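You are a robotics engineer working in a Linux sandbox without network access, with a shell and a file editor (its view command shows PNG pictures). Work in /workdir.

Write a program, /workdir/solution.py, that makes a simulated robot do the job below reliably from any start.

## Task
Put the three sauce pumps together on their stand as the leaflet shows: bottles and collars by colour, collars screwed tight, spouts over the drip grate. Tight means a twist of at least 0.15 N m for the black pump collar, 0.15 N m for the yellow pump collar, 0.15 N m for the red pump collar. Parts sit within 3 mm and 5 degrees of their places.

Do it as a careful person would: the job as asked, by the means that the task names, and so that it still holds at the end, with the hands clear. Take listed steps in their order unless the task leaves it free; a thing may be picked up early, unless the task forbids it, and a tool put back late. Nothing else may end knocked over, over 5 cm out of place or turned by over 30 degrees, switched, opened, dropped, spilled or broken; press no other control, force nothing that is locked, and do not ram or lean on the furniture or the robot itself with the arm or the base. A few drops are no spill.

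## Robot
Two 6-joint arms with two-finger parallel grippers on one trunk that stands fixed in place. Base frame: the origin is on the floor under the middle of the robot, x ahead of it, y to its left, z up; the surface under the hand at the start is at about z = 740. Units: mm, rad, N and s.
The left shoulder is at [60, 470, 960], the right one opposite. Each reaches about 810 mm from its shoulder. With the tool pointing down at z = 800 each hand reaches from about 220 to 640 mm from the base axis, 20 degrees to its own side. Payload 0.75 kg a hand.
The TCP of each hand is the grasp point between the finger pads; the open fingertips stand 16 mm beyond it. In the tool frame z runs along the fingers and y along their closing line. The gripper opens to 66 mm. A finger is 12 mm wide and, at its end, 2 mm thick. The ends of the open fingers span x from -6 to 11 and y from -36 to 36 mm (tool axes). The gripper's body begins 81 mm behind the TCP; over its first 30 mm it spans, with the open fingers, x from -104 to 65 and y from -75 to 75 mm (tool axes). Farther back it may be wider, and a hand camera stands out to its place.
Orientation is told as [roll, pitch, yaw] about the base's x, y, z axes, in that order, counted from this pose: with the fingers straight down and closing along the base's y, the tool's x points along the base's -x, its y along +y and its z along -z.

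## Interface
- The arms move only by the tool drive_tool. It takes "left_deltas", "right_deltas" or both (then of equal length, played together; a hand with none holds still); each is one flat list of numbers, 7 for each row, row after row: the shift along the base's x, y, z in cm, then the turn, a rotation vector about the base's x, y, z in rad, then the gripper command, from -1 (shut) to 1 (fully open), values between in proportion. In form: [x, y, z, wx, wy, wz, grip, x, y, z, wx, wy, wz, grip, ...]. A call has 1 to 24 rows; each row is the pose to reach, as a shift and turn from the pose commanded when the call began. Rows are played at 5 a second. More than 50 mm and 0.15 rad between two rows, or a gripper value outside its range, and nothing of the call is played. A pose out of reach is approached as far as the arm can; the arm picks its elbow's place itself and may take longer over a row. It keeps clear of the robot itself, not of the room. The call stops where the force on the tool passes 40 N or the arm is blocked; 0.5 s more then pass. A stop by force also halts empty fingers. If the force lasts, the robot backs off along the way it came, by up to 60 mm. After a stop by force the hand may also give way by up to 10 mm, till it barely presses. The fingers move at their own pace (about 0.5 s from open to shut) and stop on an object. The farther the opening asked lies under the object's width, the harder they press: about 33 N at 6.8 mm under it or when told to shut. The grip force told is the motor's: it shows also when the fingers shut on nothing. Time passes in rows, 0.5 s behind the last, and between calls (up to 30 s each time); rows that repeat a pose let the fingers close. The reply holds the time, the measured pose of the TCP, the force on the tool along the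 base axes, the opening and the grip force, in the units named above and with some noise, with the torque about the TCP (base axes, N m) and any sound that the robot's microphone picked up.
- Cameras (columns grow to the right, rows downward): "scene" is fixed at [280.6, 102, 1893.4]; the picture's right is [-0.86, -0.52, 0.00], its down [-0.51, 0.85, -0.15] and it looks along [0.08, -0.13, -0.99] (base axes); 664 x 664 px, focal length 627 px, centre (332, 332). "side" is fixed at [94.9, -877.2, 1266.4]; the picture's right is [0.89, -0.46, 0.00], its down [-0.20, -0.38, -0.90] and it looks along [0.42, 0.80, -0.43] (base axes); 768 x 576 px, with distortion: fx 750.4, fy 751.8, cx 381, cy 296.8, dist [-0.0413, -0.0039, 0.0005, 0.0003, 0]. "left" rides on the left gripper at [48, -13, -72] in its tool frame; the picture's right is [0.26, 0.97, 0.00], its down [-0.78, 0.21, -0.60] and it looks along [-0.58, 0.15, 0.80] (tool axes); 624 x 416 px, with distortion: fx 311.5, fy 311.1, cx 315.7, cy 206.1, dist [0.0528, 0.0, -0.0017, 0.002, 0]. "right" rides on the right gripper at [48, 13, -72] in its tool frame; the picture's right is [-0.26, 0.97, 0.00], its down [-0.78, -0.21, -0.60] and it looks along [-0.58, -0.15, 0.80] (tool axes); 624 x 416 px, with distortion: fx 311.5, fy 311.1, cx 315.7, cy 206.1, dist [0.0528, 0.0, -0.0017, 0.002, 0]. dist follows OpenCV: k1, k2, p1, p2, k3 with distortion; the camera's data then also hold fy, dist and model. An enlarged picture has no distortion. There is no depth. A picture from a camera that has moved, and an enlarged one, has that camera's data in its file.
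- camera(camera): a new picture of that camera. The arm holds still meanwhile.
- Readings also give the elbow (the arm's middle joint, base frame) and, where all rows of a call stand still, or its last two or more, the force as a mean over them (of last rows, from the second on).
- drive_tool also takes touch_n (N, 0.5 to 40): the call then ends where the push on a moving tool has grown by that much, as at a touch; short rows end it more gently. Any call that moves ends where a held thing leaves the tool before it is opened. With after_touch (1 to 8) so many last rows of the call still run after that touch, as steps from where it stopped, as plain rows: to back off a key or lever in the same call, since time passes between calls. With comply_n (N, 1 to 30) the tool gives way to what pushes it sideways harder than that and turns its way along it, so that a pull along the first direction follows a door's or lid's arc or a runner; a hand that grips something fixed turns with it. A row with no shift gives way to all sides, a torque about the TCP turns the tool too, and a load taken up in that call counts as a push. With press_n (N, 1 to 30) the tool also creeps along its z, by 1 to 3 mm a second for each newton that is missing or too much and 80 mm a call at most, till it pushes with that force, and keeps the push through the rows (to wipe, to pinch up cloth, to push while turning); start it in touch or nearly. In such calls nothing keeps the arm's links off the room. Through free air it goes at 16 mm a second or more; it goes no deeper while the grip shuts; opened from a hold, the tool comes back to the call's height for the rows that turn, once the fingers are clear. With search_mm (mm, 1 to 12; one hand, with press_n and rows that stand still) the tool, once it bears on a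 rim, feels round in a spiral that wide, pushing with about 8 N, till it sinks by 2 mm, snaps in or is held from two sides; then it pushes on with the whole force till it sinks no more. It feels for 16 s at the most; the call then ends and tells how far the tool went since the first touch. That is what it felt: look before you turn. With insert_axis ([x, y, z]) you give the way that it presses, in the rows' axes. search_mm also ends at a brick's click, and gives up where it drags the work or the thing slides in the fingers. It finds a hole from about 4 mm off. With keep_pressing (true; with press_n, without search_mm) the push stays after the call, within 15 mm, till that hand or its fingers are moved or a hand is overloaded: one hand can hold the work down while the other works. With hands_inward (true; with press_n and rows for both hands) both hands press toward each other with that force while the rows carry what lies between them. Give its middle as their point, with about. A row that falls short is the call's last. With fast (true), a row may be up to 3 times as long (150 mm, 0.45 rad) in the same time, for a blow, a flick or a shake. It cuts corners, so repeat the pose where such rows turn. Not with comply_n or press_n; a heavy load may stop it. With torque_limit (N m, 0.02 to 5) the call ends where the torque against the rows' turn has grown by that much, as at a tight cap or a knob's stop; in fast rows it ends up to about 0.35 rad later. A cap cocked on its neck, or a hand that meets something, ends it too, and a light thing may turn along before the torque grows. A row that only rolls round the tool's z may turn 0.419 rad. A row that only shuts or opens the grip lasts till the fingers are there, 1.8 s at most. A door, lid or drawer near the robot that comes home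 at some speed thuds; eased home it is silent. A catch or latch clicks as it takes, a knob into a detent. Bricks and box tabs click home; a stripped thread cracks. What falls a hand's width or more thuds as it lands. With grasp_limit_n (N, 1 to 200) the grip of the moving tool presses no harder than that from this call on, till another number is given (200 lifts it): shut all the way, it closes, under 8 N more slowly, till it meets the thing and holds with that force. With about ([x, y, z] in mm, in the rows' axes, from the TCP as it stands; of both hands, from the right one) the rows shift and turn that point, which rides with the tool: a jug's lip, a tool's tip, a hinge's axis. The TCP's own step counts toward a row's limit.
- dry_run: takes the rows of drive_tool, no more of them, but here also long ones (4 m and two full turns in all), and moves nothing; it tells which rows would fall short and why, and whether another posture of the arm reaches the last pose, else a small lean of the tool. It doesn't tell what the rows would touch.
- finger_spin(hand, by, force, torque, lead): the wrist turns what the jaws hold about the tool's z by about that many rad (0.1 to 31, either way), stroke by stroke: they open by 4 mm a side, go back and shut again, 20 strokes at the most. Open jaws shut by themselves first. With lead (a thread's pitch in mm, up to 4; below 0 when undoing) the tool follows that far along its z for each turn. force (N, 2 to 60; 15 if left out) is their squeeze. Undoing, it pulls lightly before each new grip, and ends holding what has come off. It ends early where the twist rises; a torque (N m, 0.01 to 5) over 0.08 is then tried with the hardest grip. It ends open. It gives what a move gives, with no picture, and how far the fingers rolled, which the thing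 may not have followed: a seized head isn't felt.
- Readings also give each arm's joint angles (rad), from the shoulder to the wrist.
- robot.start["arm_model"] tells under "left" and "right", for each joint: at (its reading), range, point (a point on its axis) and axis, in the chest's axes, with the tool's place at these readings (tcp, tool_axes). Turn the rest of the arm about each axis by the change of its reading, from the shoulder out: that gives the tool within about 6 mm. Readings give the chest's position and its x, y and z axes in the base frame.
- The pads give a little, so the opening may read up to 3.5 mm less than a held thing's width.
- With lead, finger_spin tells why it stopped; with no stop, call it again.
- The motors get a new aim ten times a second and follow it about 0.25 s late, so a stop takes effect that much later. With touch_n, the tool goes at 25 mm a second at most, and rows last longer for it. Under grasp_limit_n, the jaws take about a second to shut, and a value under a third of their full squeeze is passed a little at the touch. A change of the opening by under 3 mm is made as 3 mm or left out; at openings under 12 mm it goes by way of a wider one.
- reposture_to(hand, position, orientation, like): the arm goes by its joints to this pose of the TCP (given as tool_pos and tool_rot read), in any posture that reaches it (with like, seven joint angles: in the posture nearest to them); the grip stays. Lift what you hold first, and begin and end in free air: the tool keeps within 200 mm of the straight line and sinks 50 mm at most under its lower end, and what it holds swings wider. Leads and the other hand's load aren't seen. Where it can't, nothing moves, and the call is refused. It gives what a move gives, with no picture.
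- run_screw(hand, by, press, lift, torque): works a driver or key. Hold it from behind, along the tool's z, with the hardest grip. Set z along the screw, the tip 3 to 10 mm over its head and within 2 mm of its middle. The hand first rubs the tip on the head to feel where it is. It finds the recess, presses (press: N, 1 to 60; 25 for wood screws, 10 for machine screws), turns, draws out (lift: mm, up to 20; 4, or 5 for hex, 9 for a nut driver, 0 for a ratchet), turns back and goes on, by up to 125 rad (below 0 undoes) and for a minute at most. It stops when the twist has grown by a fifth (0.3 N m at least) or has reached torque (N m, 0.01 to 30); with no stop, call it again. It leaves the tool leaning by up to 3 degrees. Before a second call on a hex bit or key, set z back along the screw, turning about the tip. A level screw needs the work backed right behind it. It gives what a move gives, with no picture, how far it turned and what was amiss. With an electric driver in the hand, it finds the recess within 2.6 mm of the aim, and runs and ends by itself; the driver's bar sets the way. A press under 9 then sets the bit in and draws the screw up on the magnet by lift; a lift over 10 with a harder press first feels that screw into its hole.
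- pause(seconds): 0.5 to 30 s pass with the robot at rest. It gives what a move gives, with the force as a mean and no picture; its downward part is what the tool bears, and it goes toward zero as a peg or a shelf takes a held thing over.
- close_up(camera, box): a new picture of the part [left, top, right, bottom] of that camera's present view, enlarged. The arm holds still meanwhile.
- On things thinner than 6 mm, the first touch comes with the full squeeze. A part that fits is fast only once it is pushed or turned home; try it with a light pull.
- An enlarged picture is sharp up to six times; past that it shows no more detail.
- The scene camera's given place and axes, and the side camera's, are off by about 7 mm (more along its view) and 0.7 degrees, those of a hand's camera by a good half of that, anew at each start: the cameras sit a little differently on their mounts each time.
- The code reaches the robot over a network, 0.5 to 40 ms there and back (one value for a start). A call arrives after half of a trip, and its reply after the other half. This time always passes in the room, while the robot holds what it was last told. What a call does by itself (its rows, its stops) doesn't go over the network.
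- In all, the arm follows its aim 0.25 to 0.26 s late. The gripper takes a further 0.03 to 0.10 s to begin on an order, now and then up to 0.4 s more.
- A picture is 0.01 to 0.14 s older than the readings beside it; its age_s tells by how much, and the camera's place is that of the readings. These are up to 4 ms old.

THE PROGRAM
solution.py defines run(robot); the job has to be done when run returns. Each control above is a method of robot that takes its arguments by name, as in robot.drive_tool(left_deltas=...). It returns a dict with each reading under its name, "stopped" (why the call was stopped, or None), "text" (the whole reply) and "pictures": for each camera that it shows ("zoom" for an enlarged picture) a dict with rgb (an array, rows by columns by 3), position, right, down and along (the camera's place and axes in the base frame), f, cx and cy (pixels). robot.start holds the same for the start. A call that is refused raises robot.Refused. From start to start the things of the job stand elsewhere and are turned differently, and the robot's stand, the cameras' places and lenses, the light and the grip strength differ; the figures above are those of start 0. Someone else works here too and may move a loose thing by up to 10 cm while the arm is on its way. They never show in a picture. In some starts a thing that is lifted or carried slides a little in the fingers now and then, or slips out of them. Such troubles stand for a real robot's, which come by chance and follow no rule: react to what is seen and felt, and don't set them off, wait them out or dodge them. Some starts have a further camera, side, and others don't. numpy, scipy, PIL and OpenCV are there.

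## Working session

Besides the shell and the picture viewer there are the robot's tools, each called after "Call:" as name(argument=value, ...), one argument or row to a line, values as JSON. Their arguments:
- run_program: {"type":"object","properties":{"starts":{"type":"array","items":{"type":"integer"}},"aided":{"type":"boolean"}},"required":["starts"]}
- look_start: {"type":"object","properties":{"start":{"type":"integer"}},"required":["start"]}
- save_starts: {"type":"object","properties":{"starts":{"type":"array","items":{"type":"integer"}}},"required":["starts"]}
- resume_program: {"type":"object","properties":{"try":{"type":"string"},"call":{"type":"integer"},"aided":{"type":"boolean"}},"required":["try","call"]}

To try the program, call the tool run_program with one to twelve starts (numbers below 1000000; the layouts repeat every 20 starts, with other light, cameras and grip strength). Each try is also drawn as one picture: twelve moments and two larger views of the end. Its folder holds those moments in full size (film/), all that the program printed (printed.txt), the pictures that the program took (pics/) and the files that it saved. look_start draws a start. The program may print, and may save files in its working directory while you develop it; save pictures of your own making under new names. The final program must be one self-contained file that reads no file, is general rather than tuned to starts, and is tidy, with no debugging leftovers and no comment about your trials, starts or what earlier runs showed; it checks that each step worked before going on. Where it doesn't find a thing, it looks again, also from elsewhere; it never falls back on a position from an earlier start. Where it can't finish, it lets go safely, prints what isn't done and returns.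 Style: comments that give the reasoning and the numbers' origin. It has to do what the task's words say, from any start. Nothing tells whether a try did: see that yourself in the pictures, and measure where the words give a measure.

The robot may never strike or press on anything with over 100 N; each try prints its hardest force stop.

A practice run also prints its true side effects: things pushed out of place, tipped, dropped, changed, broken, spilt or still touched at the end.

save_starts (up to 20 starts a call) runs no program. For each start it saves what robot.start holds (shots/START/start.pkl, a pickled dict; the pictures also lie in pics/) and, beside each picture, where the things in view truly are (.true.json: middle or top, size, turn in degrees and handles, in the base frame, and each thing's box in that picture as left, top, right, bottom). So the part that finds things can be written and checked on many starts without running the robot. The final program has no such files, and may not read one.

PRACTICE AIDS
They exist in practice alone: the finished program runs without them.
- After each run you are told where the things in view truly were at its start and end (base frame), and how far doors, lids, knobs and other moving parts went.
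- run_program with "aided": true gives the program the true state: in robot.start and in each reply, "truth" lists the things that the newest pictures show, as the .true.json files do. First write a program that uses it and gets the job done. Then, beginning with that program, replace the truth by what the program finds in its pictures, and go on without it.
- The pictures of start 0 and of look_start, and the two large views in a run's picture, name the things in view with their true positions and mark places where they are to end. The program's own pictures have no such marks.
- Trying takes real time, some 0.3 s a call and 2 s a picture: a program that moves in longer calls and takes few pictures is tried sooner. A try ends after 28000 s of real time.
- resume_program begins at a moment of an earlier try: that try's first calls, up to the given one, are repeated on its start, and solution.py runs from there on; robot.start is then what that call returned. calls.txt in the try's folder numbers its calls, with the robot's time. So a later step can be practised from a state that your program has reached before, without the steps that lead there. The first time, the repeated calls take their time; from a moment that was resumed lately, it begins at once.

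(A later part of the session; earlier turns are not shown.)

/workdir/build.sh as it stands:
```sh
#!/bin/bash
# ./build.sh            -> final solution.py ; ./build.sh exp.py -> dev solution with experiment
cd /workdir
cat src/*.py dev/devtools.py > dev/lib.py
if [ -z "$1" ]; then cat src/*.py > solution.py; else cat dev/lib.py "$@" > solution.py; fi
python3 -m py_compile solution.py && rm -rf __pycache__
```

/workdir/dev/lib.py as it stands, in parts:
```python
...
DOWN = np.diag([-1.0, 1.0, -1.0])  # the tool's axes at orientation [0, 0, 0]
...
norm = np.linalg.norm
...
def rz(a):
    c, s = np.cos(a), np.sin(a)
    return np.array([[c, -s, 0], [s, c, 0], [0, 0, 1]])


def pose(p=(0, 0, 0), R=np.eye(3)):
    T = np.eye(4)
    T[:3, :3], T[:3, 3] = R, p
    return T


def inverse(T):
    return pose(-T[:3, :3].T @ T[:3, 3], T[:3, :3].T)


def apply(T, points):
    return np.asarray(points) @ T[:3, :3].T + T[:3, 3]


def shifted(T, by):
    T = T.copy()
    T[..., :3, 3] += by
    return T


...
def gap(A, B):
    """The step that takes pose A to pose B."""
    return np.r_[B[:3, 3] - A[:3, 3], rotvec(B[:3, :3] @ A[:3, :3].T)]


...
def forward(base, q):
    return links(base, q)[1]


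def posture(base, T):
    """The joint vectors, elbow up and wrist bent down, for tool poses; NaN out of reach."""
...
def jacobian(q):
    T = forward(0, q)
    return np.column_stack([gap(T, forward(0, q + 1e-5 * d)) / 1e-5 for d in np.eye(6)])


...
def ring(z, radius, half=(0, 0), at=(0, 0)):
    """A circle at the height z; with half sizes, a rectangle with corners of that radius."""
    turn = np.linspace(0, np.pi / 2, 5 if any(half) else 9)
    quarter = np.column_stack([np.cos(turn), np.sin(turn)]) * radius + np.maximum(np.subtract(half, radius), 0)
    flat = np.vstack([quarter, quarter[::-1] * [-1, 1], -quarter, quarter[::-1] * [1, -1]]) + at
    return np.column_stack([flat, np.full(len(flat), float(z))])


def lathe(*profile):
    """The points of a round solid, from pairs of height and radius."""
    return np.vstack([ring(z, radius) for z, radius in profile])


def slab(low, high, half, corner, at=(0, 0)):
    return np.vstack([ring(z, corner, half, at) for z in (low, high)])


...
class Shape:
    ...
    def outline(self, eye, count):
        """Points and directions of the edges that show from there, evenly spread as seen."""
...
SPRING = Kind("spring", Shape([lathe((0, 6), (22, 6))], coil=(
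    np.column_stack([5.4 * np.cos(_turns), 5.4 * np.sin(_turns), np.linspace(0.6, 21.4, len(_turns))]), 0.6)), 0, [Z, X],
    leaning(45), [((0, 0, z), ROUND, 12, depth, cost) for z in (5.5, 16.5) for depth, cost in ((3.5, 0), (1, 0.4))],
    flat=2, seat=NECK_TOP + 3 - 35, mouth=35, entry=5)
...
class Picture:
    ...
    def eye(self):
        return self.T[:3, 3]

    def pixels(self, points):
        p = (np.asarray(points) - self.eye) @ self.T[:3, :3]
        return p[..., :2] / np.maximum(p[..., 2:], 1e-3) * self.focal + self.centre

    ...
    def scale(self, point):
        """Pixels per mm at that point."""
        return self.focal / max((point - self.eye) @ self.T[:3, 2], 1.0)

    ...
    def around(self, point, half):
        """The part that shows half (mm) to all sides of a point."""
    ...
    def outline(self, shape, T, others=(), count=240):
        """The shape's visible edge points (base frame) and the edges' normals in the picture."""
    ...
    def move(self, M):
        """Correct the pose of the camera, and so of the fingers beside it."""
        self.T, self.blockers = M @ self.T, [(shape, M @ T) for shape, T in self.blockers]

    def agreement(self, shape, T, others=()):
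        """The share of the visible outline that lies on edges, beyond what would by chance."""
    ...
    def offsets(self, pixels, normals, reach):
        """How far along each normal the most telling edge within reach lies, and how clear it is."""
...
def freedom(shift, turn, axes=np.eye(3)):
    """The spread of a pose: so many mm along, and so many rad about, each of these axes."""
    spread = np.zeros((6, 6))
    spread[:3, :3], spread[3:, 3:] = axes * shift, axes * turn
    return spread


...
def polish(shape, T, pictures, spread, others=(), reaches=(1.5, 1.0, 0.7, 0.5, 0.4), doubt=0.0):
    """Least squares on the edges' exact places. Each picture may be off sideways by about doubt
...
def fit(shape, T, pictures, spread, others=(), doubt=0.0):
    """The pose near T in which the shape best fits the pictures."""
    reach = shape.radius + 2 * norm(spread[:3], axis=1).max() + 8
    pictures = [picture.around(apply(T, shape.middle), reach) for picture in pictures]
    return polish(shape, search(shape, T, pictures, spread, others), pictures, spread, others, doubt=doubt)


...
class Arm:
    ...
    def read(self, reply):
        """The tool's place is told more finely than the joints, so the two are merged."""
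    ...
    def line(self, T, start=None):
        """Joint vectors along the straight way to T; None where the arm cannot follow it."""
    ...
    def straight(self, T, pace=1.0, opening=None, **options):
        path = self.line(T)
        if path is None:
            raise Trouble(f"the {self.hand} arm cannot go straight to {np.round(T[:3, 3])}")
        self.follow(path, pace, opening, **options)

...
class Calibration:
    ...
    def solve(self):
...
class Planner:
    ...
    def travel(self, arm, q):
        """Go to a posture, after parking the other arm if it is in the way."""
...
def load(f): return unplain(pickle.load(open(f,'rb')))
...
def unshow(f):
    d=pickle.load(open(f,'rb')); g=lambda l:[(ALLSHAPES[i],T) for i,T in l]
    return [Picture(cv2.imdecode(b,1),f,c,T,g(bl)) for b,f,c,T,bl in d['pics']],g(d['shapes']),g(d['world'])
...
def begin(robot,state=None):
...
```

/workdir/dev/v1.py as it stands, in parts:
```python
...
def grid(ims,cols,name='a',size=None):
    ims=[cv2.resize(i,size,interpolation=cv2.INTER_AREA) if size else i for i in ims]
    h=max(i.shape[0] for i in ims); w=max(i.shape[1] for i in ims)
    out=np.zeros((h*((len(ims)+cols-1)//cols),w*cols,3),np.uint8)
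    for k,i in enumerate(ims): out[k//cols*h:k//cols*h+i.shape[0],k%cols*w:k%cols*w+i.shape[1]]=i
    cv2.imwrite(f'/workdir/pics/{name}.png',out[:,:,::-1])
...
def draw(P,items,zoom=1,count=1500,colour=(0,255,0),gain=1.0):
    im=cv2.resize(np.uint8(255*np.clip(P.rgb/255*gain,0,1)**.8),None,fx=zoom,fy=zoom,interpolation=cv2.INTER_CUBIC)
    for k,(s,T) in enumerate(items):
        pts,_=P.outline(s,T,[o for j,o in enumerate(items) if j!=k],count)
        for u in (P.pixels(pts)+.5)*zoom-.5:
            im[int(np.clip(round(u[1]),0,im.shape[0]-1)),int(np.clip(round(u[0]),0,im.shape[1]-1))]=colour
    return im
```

View /workdir/pics/a.png

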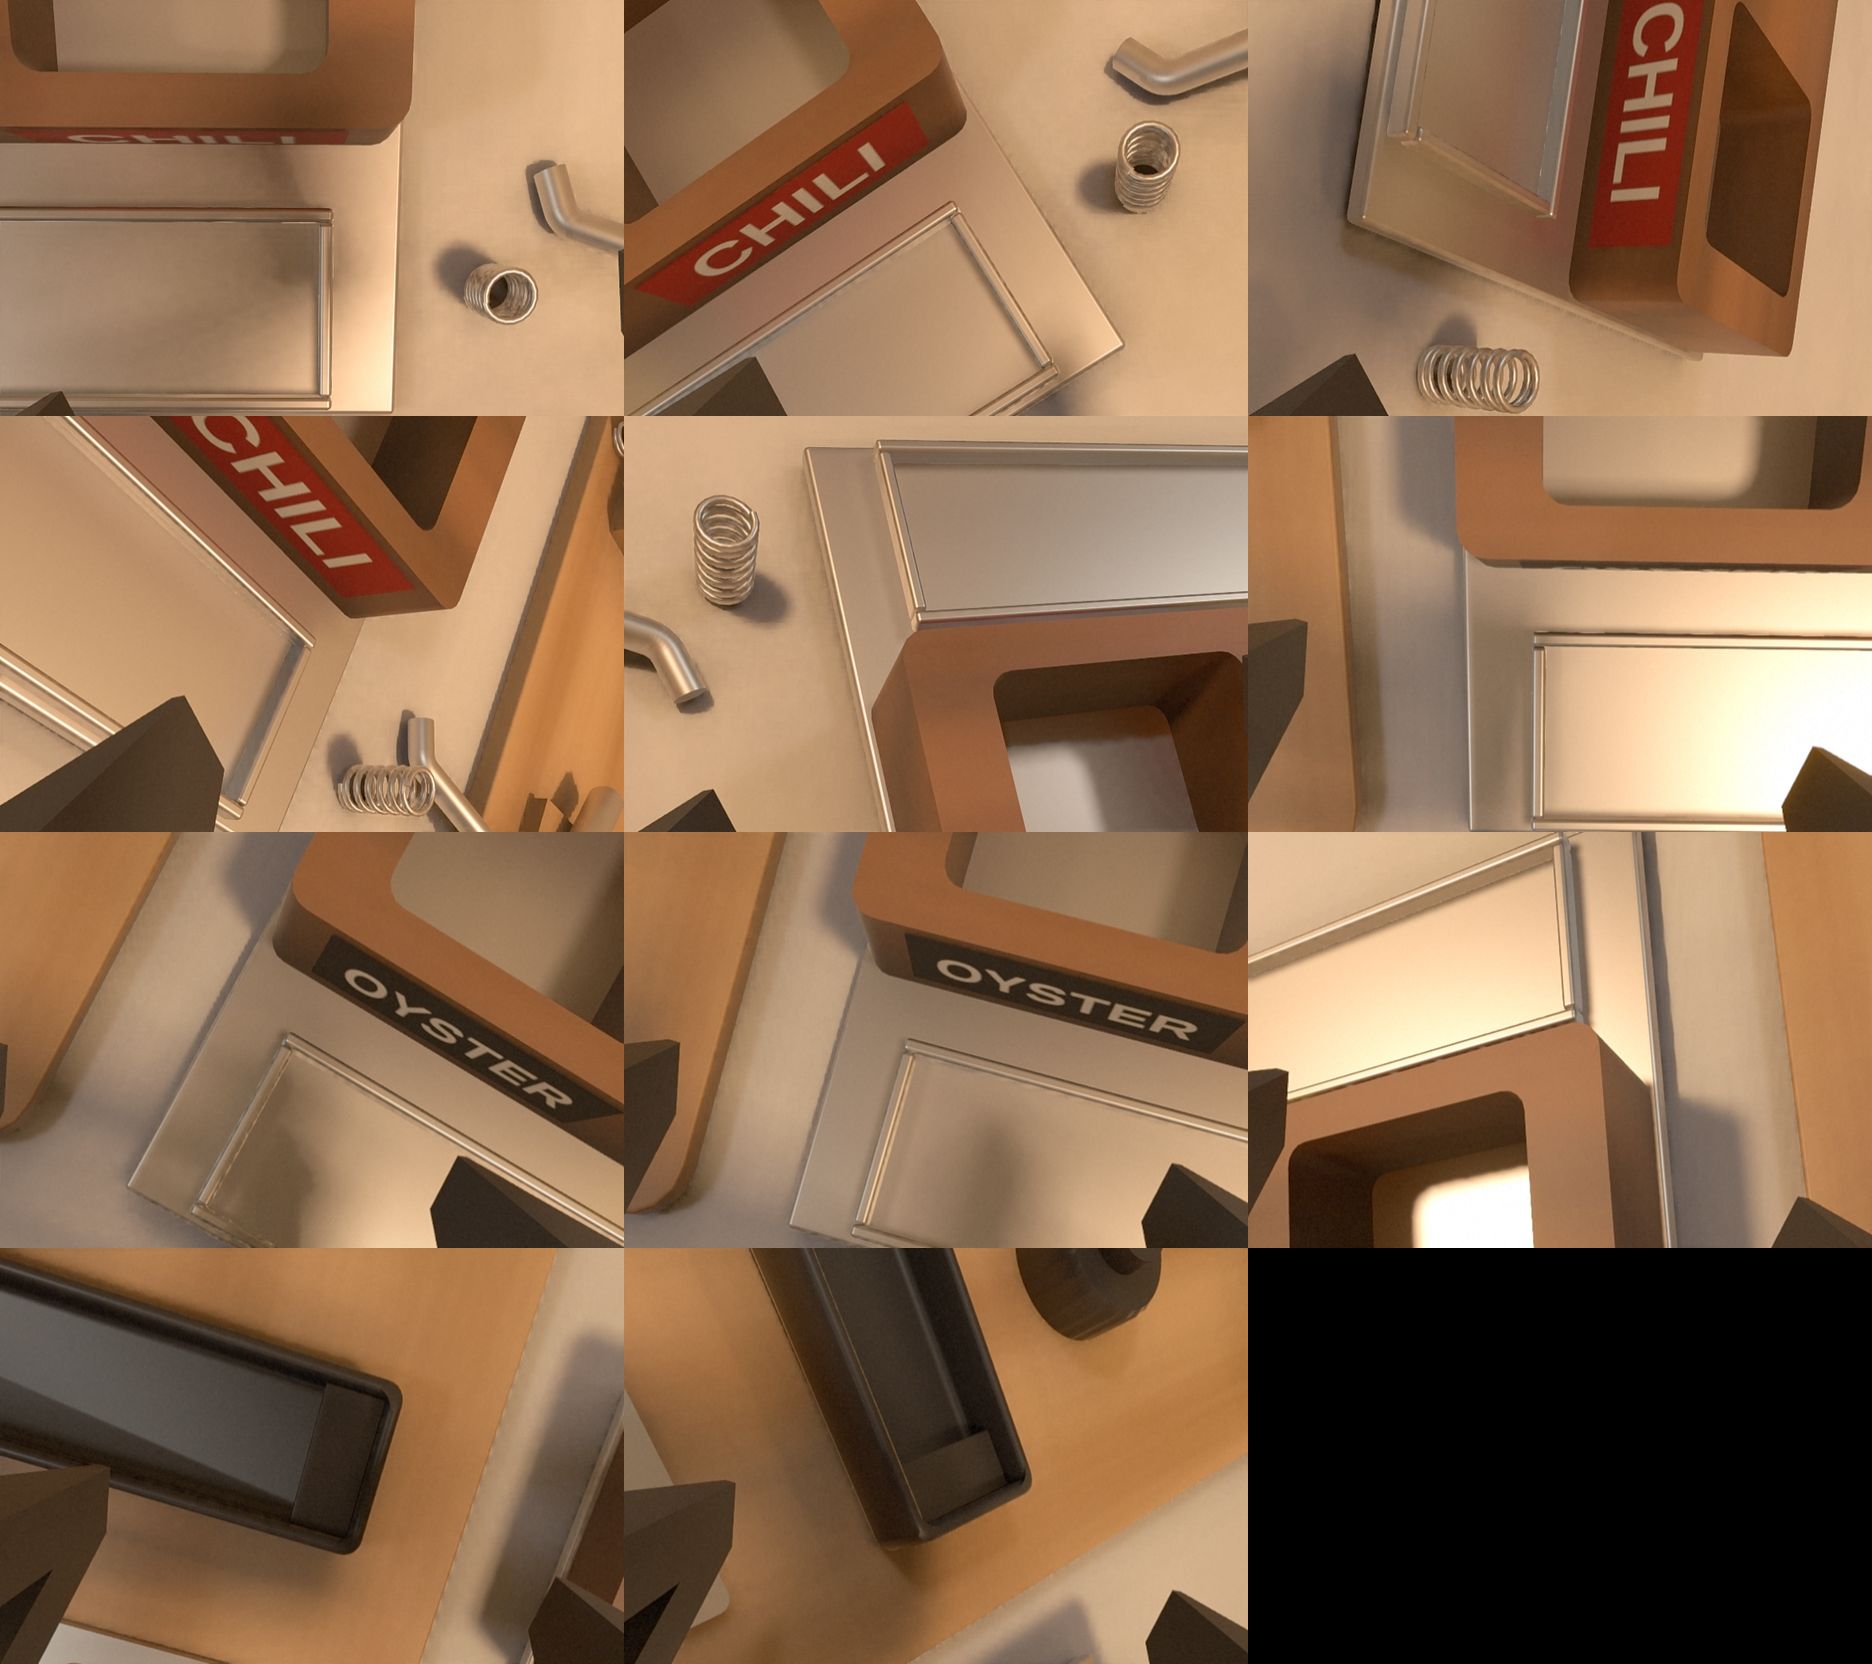

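```bash
cd /workdir; cat > dev/m3.py <<'EOF'
from v1 import *
from scipy.spatial import cKDTree
def blockshape(ba=128,bb=37,br=5,H=34,p=85,ph=28,pr=5,t=4,dy=0):
    return Shape([slab(t,H,(ba,bb),br,(0,28.5+dy))],[ring(H,pr,(ph,ph),(x,28.5)) for x in(-p,0,p)])
def refine(f,cases,free,rounds=4,**fixed):
    par={**dict(zip(f.__code__.co_varnames,f.__defaults__)),**fixed}
    for it in range(rounds):
        s=f(**par); var=[f(**{**par,k:par[k]+.1}) for k in free]
        A=np.eye(len(free))*1.; b=np.zeros(len(free))
        for c in cases:
            T,pics,spread=c[:3]; others=c[3] if len(c)>3 else (); T=polish(s,T,pics,spread,others,reaches=(1,.7,.5)); c[0]=T; mid=apply(T,s.middle)
            rows=[];rhs=[]
            for P in pics:
                pts,n=P.outline(s,T,others,1500); u=P.pixels(pts); sc=P.scale(mid); win=np.hypot((1.5 if it<rounds-2 else .6)*sc,1.5)
                if len(pts)<10: continue
                o,cl=P.offsets(u,n,win); w=np.sqrt(cl/(1+(2*o/win)**2)**2*(60/900)/(.1+(.1*sc)**2))
                slope=np.column_stack([((P.pixels(pts+.01*d)-u)*n).sum(1) for d in np.eye(3)])*100
                J=np.hstack([slope,np.cross(pts-mid,slope)])@spread; cols=[]
                for v in var:
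                    p2,n2=P.outline(v,T,others,8000); _,j=cKDTree(p2).query(pts); d=((P.pixels(p2[j])-u)*n2[j]).sum(1)*(n2[j]*n).sum(1)/.1
                    cols.append(np.where((np.abs(d)<1.6*sc)&(np.abs((n2[j]*n).sum(1))>.99),d,0))
                rows.append(np.hstack([J,np.transpose(cols)])*w[:,None]); rhs.append(o*w)
            M=np.vstack(rows); r=np.concatenate(rhs); N=M.T@M; N[:6,:6]+=np.eye(6); g=M.T@r
            K=np.linalg.solve(N[:6,:6],N[:6,6:]); A+=N[6:,6:]-N[6:,:6]@K; b+=g[6:]-K.T@g[:6]
        d=np.linalg.solve(A,b)
        for k,x in zip(free,d): par[k]+=float(np.clip(x,-1.5,1.5))
    print(f.__name__,' '.join(f'{k}={par[k]:.2f}({e:.2f})' for k,e in zip(free,np.sqrt(np.diag(np.linalg.inv(A))))))
    return par
def ortho(P,T,xs,ys,z,sc=8,step=5):
    gx,gy=np.meshgrid(np.arange(*xs,1/sc),np.arange(ys[1],ys[0],-1/sc))
    u=P.pixels(apply(T,np.stack([gx,gy,0*gx+z],-1))).astype(np.float32)
    im=cv2.remap(np.uint8(255*(P.rgb/255)**.7),u,None,cv2.INTER_CUBIC)
    for x in range(int(np.ceil(xs[0]/step))*step,xs[1],step):
        for y in range(int(np.ceil(ys[0]/step))*step,ys[1],step):
            cv2.circle(im,(int((x-xs[0])*sc),int(min((ys[1]-y)*sc,im.shape[0]-1))),2 if x%10==0 and y%10==0 else 1,(0,255,0),-1)
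    return im
if __name__=='__main__':
    cases=[]
    for f in sorted(glob.glob('runs/018_start5/show/*.pkl'))[:9]:
        pics,shapes,_=unshow(f); T=fit(blockshape(),shapes[0][1],pics[:1],freedom(4,.005)); cases.append([T,pics,freedom(4,.005)])
    par=refine(blockshape,cases,['ba','bb','br','ph','pr','t','dy'],rounds=5)
    ims=[]
    for T,pics,_ in cases:
        print(gap(shapes[0][1],T)*[1,1,1,57,57,57],pics[0].agreement(blockshape(**par),T))
    for k,(T,pics,_) in enumerate(cases):
        xs=(85,140) if k<5 else (-140,-85)
        ims.append(ortho(pics[1],T,xs,(-75,0),float(sys.argv[1]),7))
    grid(ims,5)
    pickle.dump([c[0] for c in cases],open('/tmp/m3.pkl','wb'))
EOF
python3 dev/m3.py 8
```

```text
blockshape ba=128.02(0.05) bb=37.02(0.04) br=5.17(0.10) ph=27.94(0.02) pr=4.73(0.11) t=6.04(0.08) dy=0.00(0.03)
[ 0.49  0.68  0.71  0.15 -0.16  0.01] 0.7853333191088803
[ 0.35  1.28  0.47  0.22 -0.26  0.03] 0.9178846487932162
[ 0.52  0.83  0.47  0.01 -0.36 -0.09] 0.7315792413994254
[ 0.38  0.6  -1.03 -0.15  0.01 -0.36] 0.8877889625524262
[ 2.57  0.31  0.35  0.07 -0.29 -0.02] 0.791998898352997
[-0.88  0.94  0.75  0.17 -0.65  0.07] 0.8356513723623449
[-0.21  0.51  0.82  0.09 -0.85  0.11] 0.8853775919967183
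[-0.32  1.06  1.09  0.06 -0.96  0.03] 0.8595758480302117
[ 0.18 -0.36  1.52 -0.09  0.16  0.1 ] 0.7584107331552901
```

View /workdir/pics/a.png

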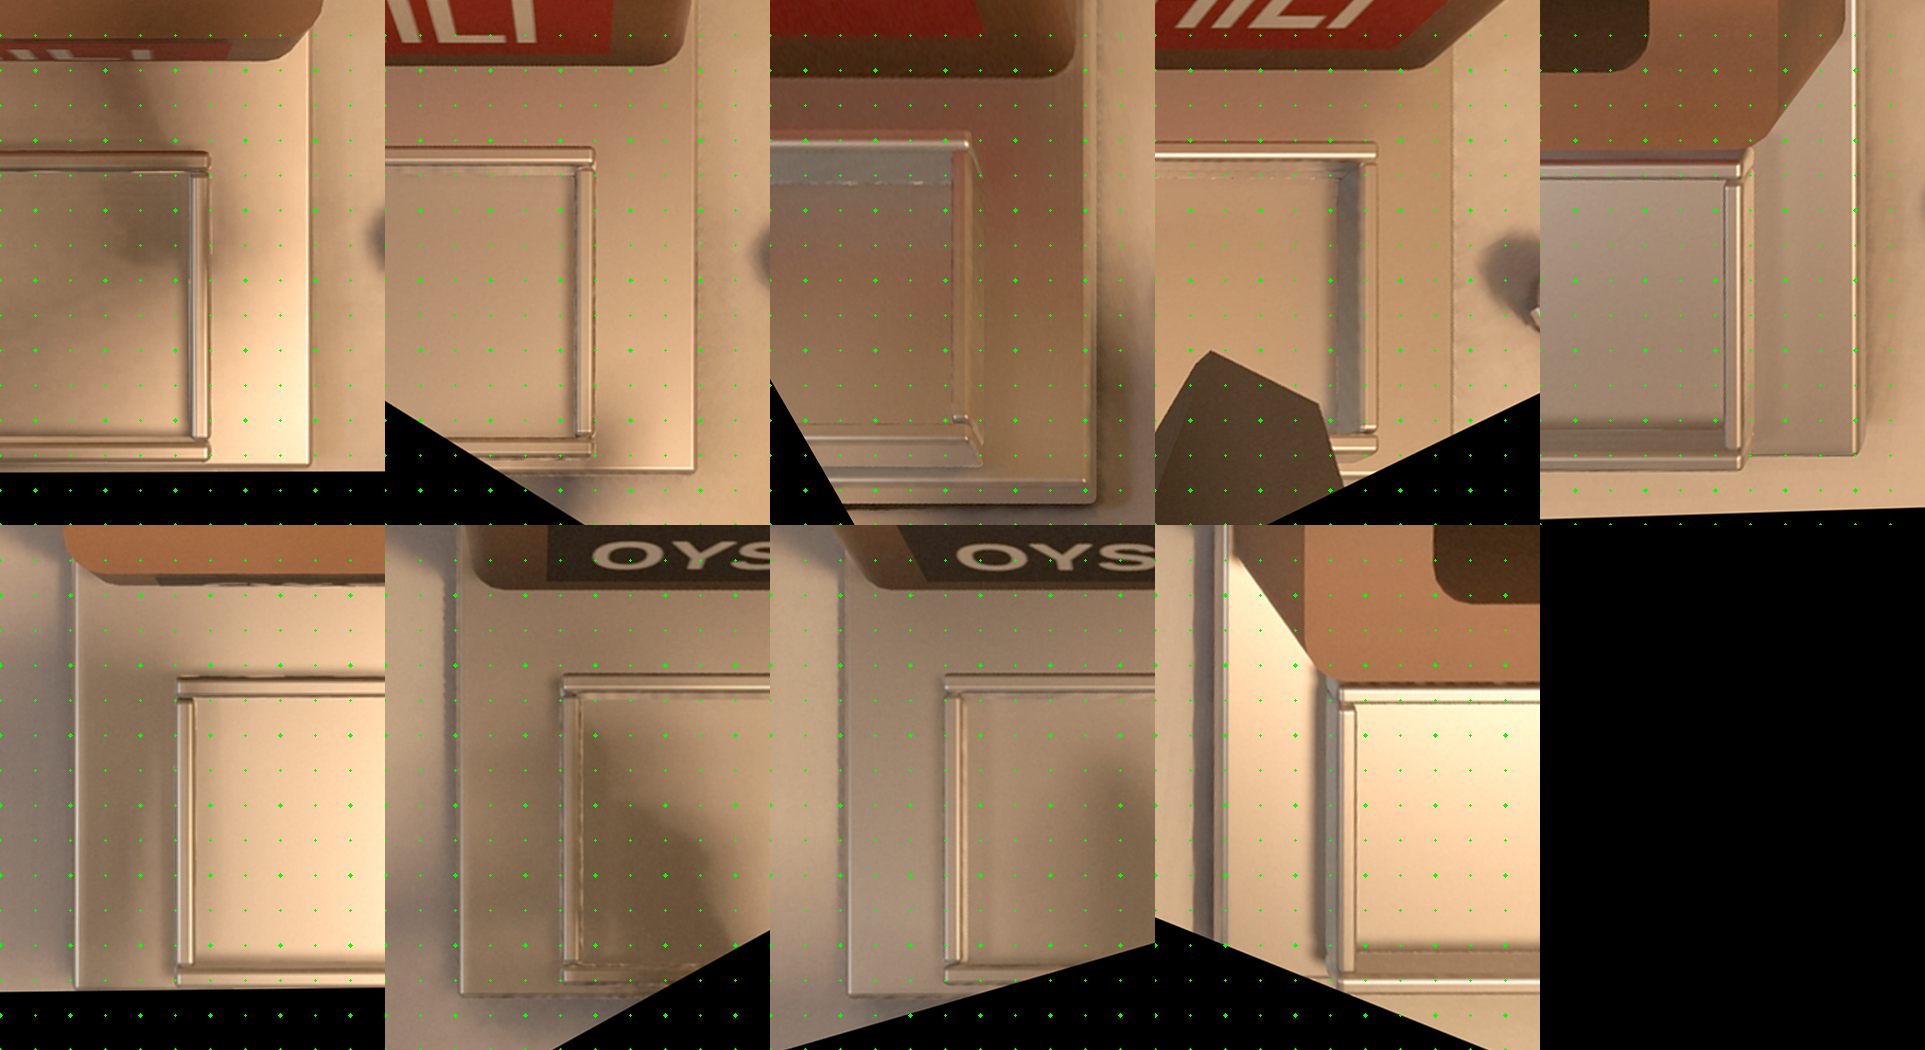

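```bash
cd /workdir
cat > dev/x3.py <<'EOF'
def run(robot):
    job,e=begin(robot,'/workdir/runs/016_start5/state/0066_stand.pkl'); robot=job.robot
    arm=job.arms['left']; pl=job.planner; L=[]
    T=pose([400,40,900],rz(-1.2)@DOWN)
    pl.travel(arm,posture(arm.base,shifted(T,Z*40))); arm.straight(T,pace=.4)
    cmd=arm.motors+arm.lag
    def go(tag,dqs,**o):
        nonlocal cmd
        start=forward(0,cmd); rows=[]
        for dq in dqs:
            s=gap(start,forward(0,cmd+dq)); rows+=[*(s[:3]/10),*s[3:],1.]
        r=robot.drive_tool(left_deltas=[float(v) for v in rows],**o); cmd=cmd+dqs[-1]; arm.read(r)
        L.append((tag,cmd.copy(),arm.motors.copy(),np.r_[r['left_wrist_force'],r['left_torque']],r.get('left_mean force'),r['t'],r['left_joint angles']))
    E=np.eye(6)
    for k in range(8): go('zero',[0*E[0]])
    for j in range(6):
        for s in (1,-1):
            for k in range(8): go(f'j{j}{s:+d}',[E[j]*s*(.008 if j==1 else .005 if j==2 else .003)])
    for k in range(4):
        r=robot.pause(seconds=1); arm.read(r); L.append(('pause',cmd.copy(),arm.motors.copy(),np.r_[r['left_wrist_force'],r['left_torque']],r.get('left_mean force'),r['t'],r['left_joint angles']))
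    pickle.dump(L,open('L.pkl','wb'))
EOF
./build.sh dev/x3.py
```

```text
(no output)
```

Call:
resume_program(
  try="runs/016_start5",
  call=66,
)

```text
start 5: the program ran to its end; ended at 187 s after 111 calls; force stops 0; side effects: none; picture: runs/019_start5/film.png
truly, at the start (base frame, mm): sauce stand middle [497.0, -22.0, 757.0], turned -91.0 degrees; black sauce bottle middle [651.0, 333.0, 795.0], turned -136.0 degrees; pump barrel middle [605.0, -419.0, 758.0], turned 22.0 degrees; pump spring middle [336.0, -131.0, 751.0], turned 105.0 degrees; pump head middle [494.0, -397.0, 775.0], turned -168.0 degrees; yellow sauce bottle middle [609.0, 223.0, 799.0], turned 4.0 degrees; pump barrel middle [644.0, -335.0, 749.0], turned -2.0 degrees; pump spring middle [502.0, -185.0, 759.0], turned 91.0 degrees; pump head middle [397.0, -405.0, 757.0], turned -82.0 degrees; red sauce bottle middle [558.0, 398.0, 799.0], turned -89.0 degrees; pump barrel middle [641.0, -255.0, 753.0], turned 103.0 degrees; pump spring middle [444.0, -262.0, 759.0], turned -35.0 degrees; pump head middle [362.0, -183.0, 753.0], turned -116.0 degrees; drip gutter middle [404.0, 311.0, 756.0], turned -89.0 degrees; drip grate middle [337.0, 311.0, 758.0], turned -89.0 degrees; black pump collar middle [478.0, 248.0, 760.0], turned -176.0 degrees
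truly, at the end (base frame, mm): sauce stand middle [375.0, 20.0, 757.0], turned -90.0 degrees; black sauce bottle middle [651.0, 333.0, 795.0], turned -136.0 degrees; pump barrel middle [605.0, -419.0, 758.0], turned 22.0 degrees; pump spring middle [336.0, -131.0, 751.0], turned 105.0 degrees; pump head middle [494.0, -397.0, 775.0], turned -168.0 degrees; yellow sauce bottle middle [609.0, 223.0, 799.0], turned 4.0 degrees; pump barrel middle [644.0, -335.0, 749.0], turned -2.0 degrees; pump spring middle [502.0, -185.0, 759.0], turned 91.0 degrees; pump head middle [397.0, -405.0, 757.0], turned -82.0 degrees; red sauce bottle middle [558.0, 398.0, 799.0], turned -89.0 degrees; pump barrel middle [641.0, -255.0, 753.0], turned 103.0 degrees; pump spring middle [444.0, -262.0, 759.0], turned -35.0 degrees; pump head middle [362.0, -183.0, 753.0], turned -116.0 degrees; drip gutter middle [404.0, 311.0, 756.0], turned -89.0 degrees; drip grate middle [337.0, 311.0, 758.0], turned -89.0 degrees; black pump collar middle [478.0, 248.0, 760.0], turned -176.0 degrees
```

```bash
cd /workdir; cat > dev/m4.py <<'EOF'
from v1 import *
L=pickle.load(open('runs/019_start5/L.pkl','rb')); c0,m0=L[0][1],L[0][2]
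tau=np.array([-jacobian(m).T@np.r_[w[:3]/1000,w[3:]] for _,c,m,w,*_ in L]); C=np.array([l[1]-c0 for l in L])*1000; M=np.array([l[2]-m0 for l in L])*1000
print(m0)
H=170; W=16; im=np.full((H*6,len(L)*W+20,3),255,np.uint8)
for j in range(6):
    sc=[3,1.2,2,3,3,3][j]; off=H*j+H//2+[30,35,35,30,30,30][j]
    cv2.line(im,(0,off),(im.shape[1],off),(200,200,200)); cv2.line(im,(0,H*j),(im.shape[1],H*j),(0,0,0))
    for v,col in ((C[:,j]*sc,(255,0,0)),(M[:,j]*sc,(0,0,255)),((tau[:,j]-tau[:,j].mean())*[60,20,20,150,150,300][j],(0,160,0))):
        pts=np.int32(np.c_[np.arange(len(L))*W+10,off-v]); cv2.polylines(im,[pts],False,col,1)
        for p in pts: cv2.circle(im,tuple(map(int,p)),2,col,-1)
    cv2.putText(im,f'j{j} {sc}px/mrad tau {tau[:,j].min():.2f}..{tau[:,j].max():.2f}',(5,H*j+15),0,.5,(0,0,0))
grid([im],1)
np.set_printoptions(precision=1)
for k in list(range(0,40)): print(L[k][0],C[k][:3],M[k],np.array2string(tau[k],precision=2))
EOF
python3 dev/m4.py
```

```text
[-0.89  0.76  0.95  0.02  1.45  0.32]
zero [0. 0. 0.] [0. 0. 0. 0. 0. 0.] [-0.21  2.7   2.41  0.03  0.73  0.02]
zero [0. 0. 0.] [-0.  -0.1  1.2 -0.  -0.8 -0. ] [-0.74  2.9   2.1  -0.16  0.33  0.  ]
zero [0. 0. 0.] [-0.6  1.  -0.5  0.5  1.2 -0.6] [ 0.02  2.73  1.79  0.07  0.16 -0.03]
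zero [0. 0. 0.] [-0.8  1.   0.2  0.5  0.7 -0.8] [0.01 2.27 1.54 0.05 0.15 0.01]
zero [0. 0. 0.] [-0.8  0.7  1.7  0.5 -0.4 -0.8] [ 0.01  1.47  0.82  0.09 -0.13  0.02]
zero [0. 0. 0.] [-1.1  2.   0.8  1.1  0.7 -1.2] [-0.11  1.7   1.02  0.06 -0.07  0.04]
zero [0. 0. 0.] [-1.3  2.   1.4  1.   0.3 -1.3] [-0.37  1.88  1.05 -0.08 -0.11 -0.03]
zero [0. 0. 0.] [-0.9  1.3  3.4 -0.  -1.4  0. ] [-0.48  1.86  1.12 -0.11 -0.03  0.02]
j0+1 [3. 0. 0.] [-1.   2.2  2.3 -0.1 -1.4  0.1] [ 0.48  1.63  0.78  0.3  -0.23  0.01]
j0+1 [6. 0. 0.] [0.1 3.2 1.2 0.5 0.1 1.2] [0.32 1.78 1.11 0.24 0.02 0.03]
j0+1 [9. 0. 0.] [ 5.2  1.8  9.4  0.3 -9.7  1.1] [0.52 2.58 2.82 0.07 1.2  0.01]
j0+1 [12.  0.  0.] [  8.2   1.7  11.3   0.3 -11.6   2. ] [ 0.47  2.57  2.35  0.03  0.74 -0.01]
j0+1 [15.  0.  0.] [ 11.2   2.7  10.3   0.9 -10.1   4. ] [0.86 1.63 1.91 0.21 0.86 0.03]
j0+1 [18.  0.  0.] [14.5  2.8 10.1 -0.7 -9.6  7.4] [ 0.52 -0.4  -1.88  0.16 -1.6   0.02]
j0+1 [21.  0.  0.] [15.9  4.3  8.2 -0.7 -8.8  5. ] [ 0.3   0.76  0.01  0.03 -0.48 -0.03]
j0+1 [24.  0.  0.] [ 20.5   2.6  13.5  -0.9 -12.4   6.5] [ 0.59  2.03  2.68  0.12  1.35 -0.  ]
j0-1 [21.  0.  0.] [ 20.5   2.3  14.6  -0.9 -12.9   6.4] [ 0.36  1.83  1.75 -0.01  0.6  -0.04]
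j0-1 [18.  0.  0.] [ 20.3   2.6  14.7  -0.9 -13.3   4.2] [-0.4   0.22 -0.64 -0.27 -0.77 -0.06]
j0-1 [15.  0.  0.] [ 14.6   2.8  14.8   2.6 -12.7   3. ] [-0.11 -0.79 -2.39 -0.09 -1.74 -0.02]
j0-1 [12.  0.  0.] [ 14.5   3.9  12.9   1.5 -10.    4. ] [-0.67  0.04 -1.17 -0.36 -1.17 -0.06]
j0-1 [9. 0. 0.] [  9.9   3.4  13.8   2.3 -10.3   2.4] [ 0.01  0.81 -0.03 -0.05 -0.5   0.02]
j0-1 [6. 0. 0.] [  6.9   3.9  13.5   2.2 -10.5   1.5] [-0.14  0.28 -0.74 -0.16 -0.87 -0.02]
j0-1 [3. 0. 0.] [  3.7   4.5  12.    2.2 -10.    1.3] [-0.29 -0.51 -1.61 -0.2  -1.17 -0.02]
j0-1 [0. 0. 0.] [  1.3   4.3  12.7   1.4 -10.1   2.9] [-0.34 -0.28 -1.74 -0.22 -1.38  0.03]
j1+1 [0. 8. 0.] [ 0.6  5.7 12.8  1.1 -9.6  2.3] [-0.52 -0.42 -2.77 -0.27 -2.27 -0.06]
j1+1 [ 0. 16.  0.] [  0.8  11.   12.9   0.1 -11.4   3.4] [-0.52  1.57  0.62 -0.2  -0.4  -0.01]
j1+1 [ 0. 24.  0.] [  0.4  23.3  13.4   1.1 -11.6   2.8] [-0.19 -1.27 -3.66 -0.05 -2.73 -0.03]
j1+1 [ 0. 32.  0.] [  0.4  27.4  13.    0.6 -11.    2.8] [-0.01  0.01 -1.73 -0.08 -1.7  -0.03]
j1+1 [ 0. 40.  0.] [  0.4  37.   13.8   1.4 -11.9   2.5] [-0.19 -0.13 -2.19 -0.03 -1.87 -0.02]
j1+1 [ 0. 48.  0.] [  0.3  44.8  11.7   1.7 -10.9   2.4] [-0.47 -0.62 -3.03 -0.15 -2.47  0.02]
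j1+1 [ 0. 56.  0.] [ -0.2  51.5  11.8   2.2 -12.3   1.7] [ 0.21  2.85  2.27 -0.    0.54 -0.03]
j1+1 [ 0. 64.  0.] [ 0.3 62.5 11.1  1.1 -7.8  2. ] [-0.49 -1.17 -3.28 -0.12 -2.52 -0.02]
j1-1 [ 0. 56.  0.] [-0.8 64.5  6.6  1.1 -5.   0.9] [ 0.22  0.15 -0.88  0.15 -1.07 -0.04]
j1-1 [ 0. 48.  0.] [-2.2 64.2  6.9  2.1 -7.7 -0.5] [ 0.19 -0.54 -1.43 -0.03 -1.    0.  ]
j1-1 [ 0. 40.  0.] [-2.  64.6  3.8  2.1 -4.9 -0.3] [ 0.54 -0.43  0.57  0.29  0.62 -0.  ]
j1-1 [ 0. 32.  0.] [-2.6 63.7  5.7  3.2 -9.1  0.9] [0.06 1.69 5.08 0.09 3.87 0.03]
j1-1 [ 0. 24.  0.] [-2.4 64.   4.7  2.5 -5.1  1.1] [ 0.03 -0.32  3.17  0.02  3.11 -0.01]
j1-1 [ 0. 16.  0.] [-2.5 63.4  6.7  2.5 -6.7  1.1] [-0.16 -1.52  1.47 -0.05  2.39 -0.03]
j1-1 [0. 8. 0.] [-2.6 53.8  7.7  2.3 -7.3  1.1] [ 0.28 -1.45  1.35  0.02  2.18 -0.05]
j1-1 [0. 0. 0.] [-2.  46.4  8.3  2.1 -7.6  1.9] [-0.1  -2.21 -0.09 -0.11  1.24 -0.03]
```

View /workdir/pics/a.png

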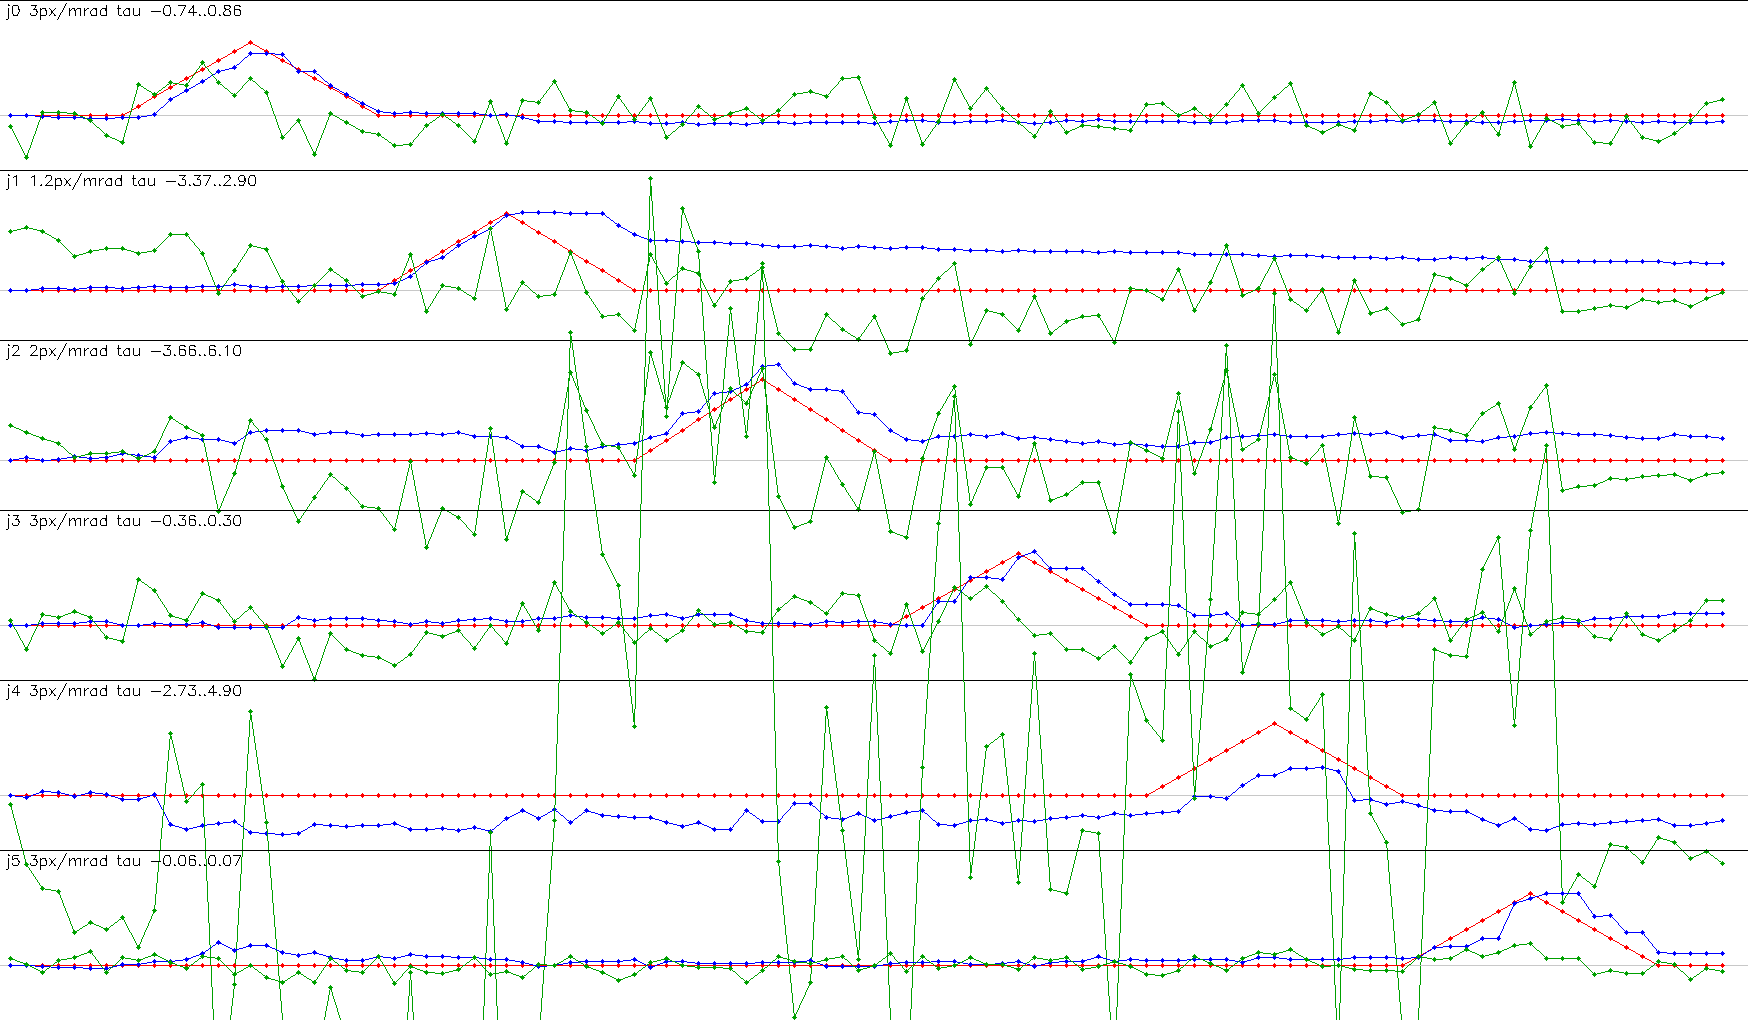

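```bash
cd /workdir; cat > dev/m5.py <<'EOF'
from m3 import *
def gutter(a=111,b=18,r=4,H=17,wall=3,ch=1.,ri=1.5):
    return Shape([np.vstack([ring(0,r-ch*.6,(a-ch,b-ch)),slab(ch,H-ch,(a,b),r),ring(H,r-ch*.6,(a-ch,b-ch))])],[ring(H-.5,ri,(a-wall,b-wall))])
def spring(R=5.4,w=.6,turns=7,H=22,hand=1):
    t=np.linspace(0,1,int(24*7))
    return Shape([lathe((0,6),(22,6))],coil=(np.column_stack([R*np.cos(t*turns*2*np.pi),hand*R*np.sin(t*turns*2*np.pi),w+t*(H-2*w)]),w))
fs=sorted(glob.glob('runs/018_start5/show/*.pkl')); Ts=pickle.load(open('/tmp/m3.pkl','rb'))
ims=[]; pics=[]
for f,T in list(zip(fs,Ts))[:5]:
    P,shapes,world=unshow(f); P=P[1]; P.move(shapes[0][1]@inverse(T)); pics.append(P)
S=[T for s,T in world if s is SPRING.shape]; S=min(S,key=lambda T:norm(T[:2,3]-[340,-131]))
for hand in (1,-1):
  for turns in (6,6.5,7,7.5,8):
    s=spring(turns=turns,hand=hand); sp=freedom(2,0.02); sp[5,5]=1.6
    T=fit(s,S,pics,sp,doubt=.4); print(hand,turns,np.array([P.agreement(s,T) for P in pics]))
    if hand==1 and turns in(6,7): ims+=[cv2.resize(draw(P.around(apply(T,s.middle),15),[(s,T)],3,900),(380,380)) for P in pics]
ims+=[cv2.resize(P.around(apply(T,s.middle),15).rgb,(380,380),interpolation=cv2.INTER_CUBIC) for P in pics]
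grid(ims,5)
EOF
python3 dev/m5.py
```

```text
1 6 [0.43 0.45 0.39 0.36 0.41]
1 6.5 [0.42 0.47 0.39 0.34 0.42]
1 7 [0.41 0.44 0.4  0.33 0.42]
1 7.5 [0.42 0.45 0.42 0.32 0.41]
1 8 [0.42 0.46 0.39 0.34 0.38]
-1 6 [0.41 0.45 0.37 0.33 0.4 ]
-1 6.5 [0.42 0.46 0.38 0.36 0.39]
-1 7 [0.42 0.46 0.39 0.35 0.4 ]
-1 7.5 [0.41 0.44 0.38 0.35 0.39]
-1 8 [0.4  0.44 0.39 0.34 0.39]
```

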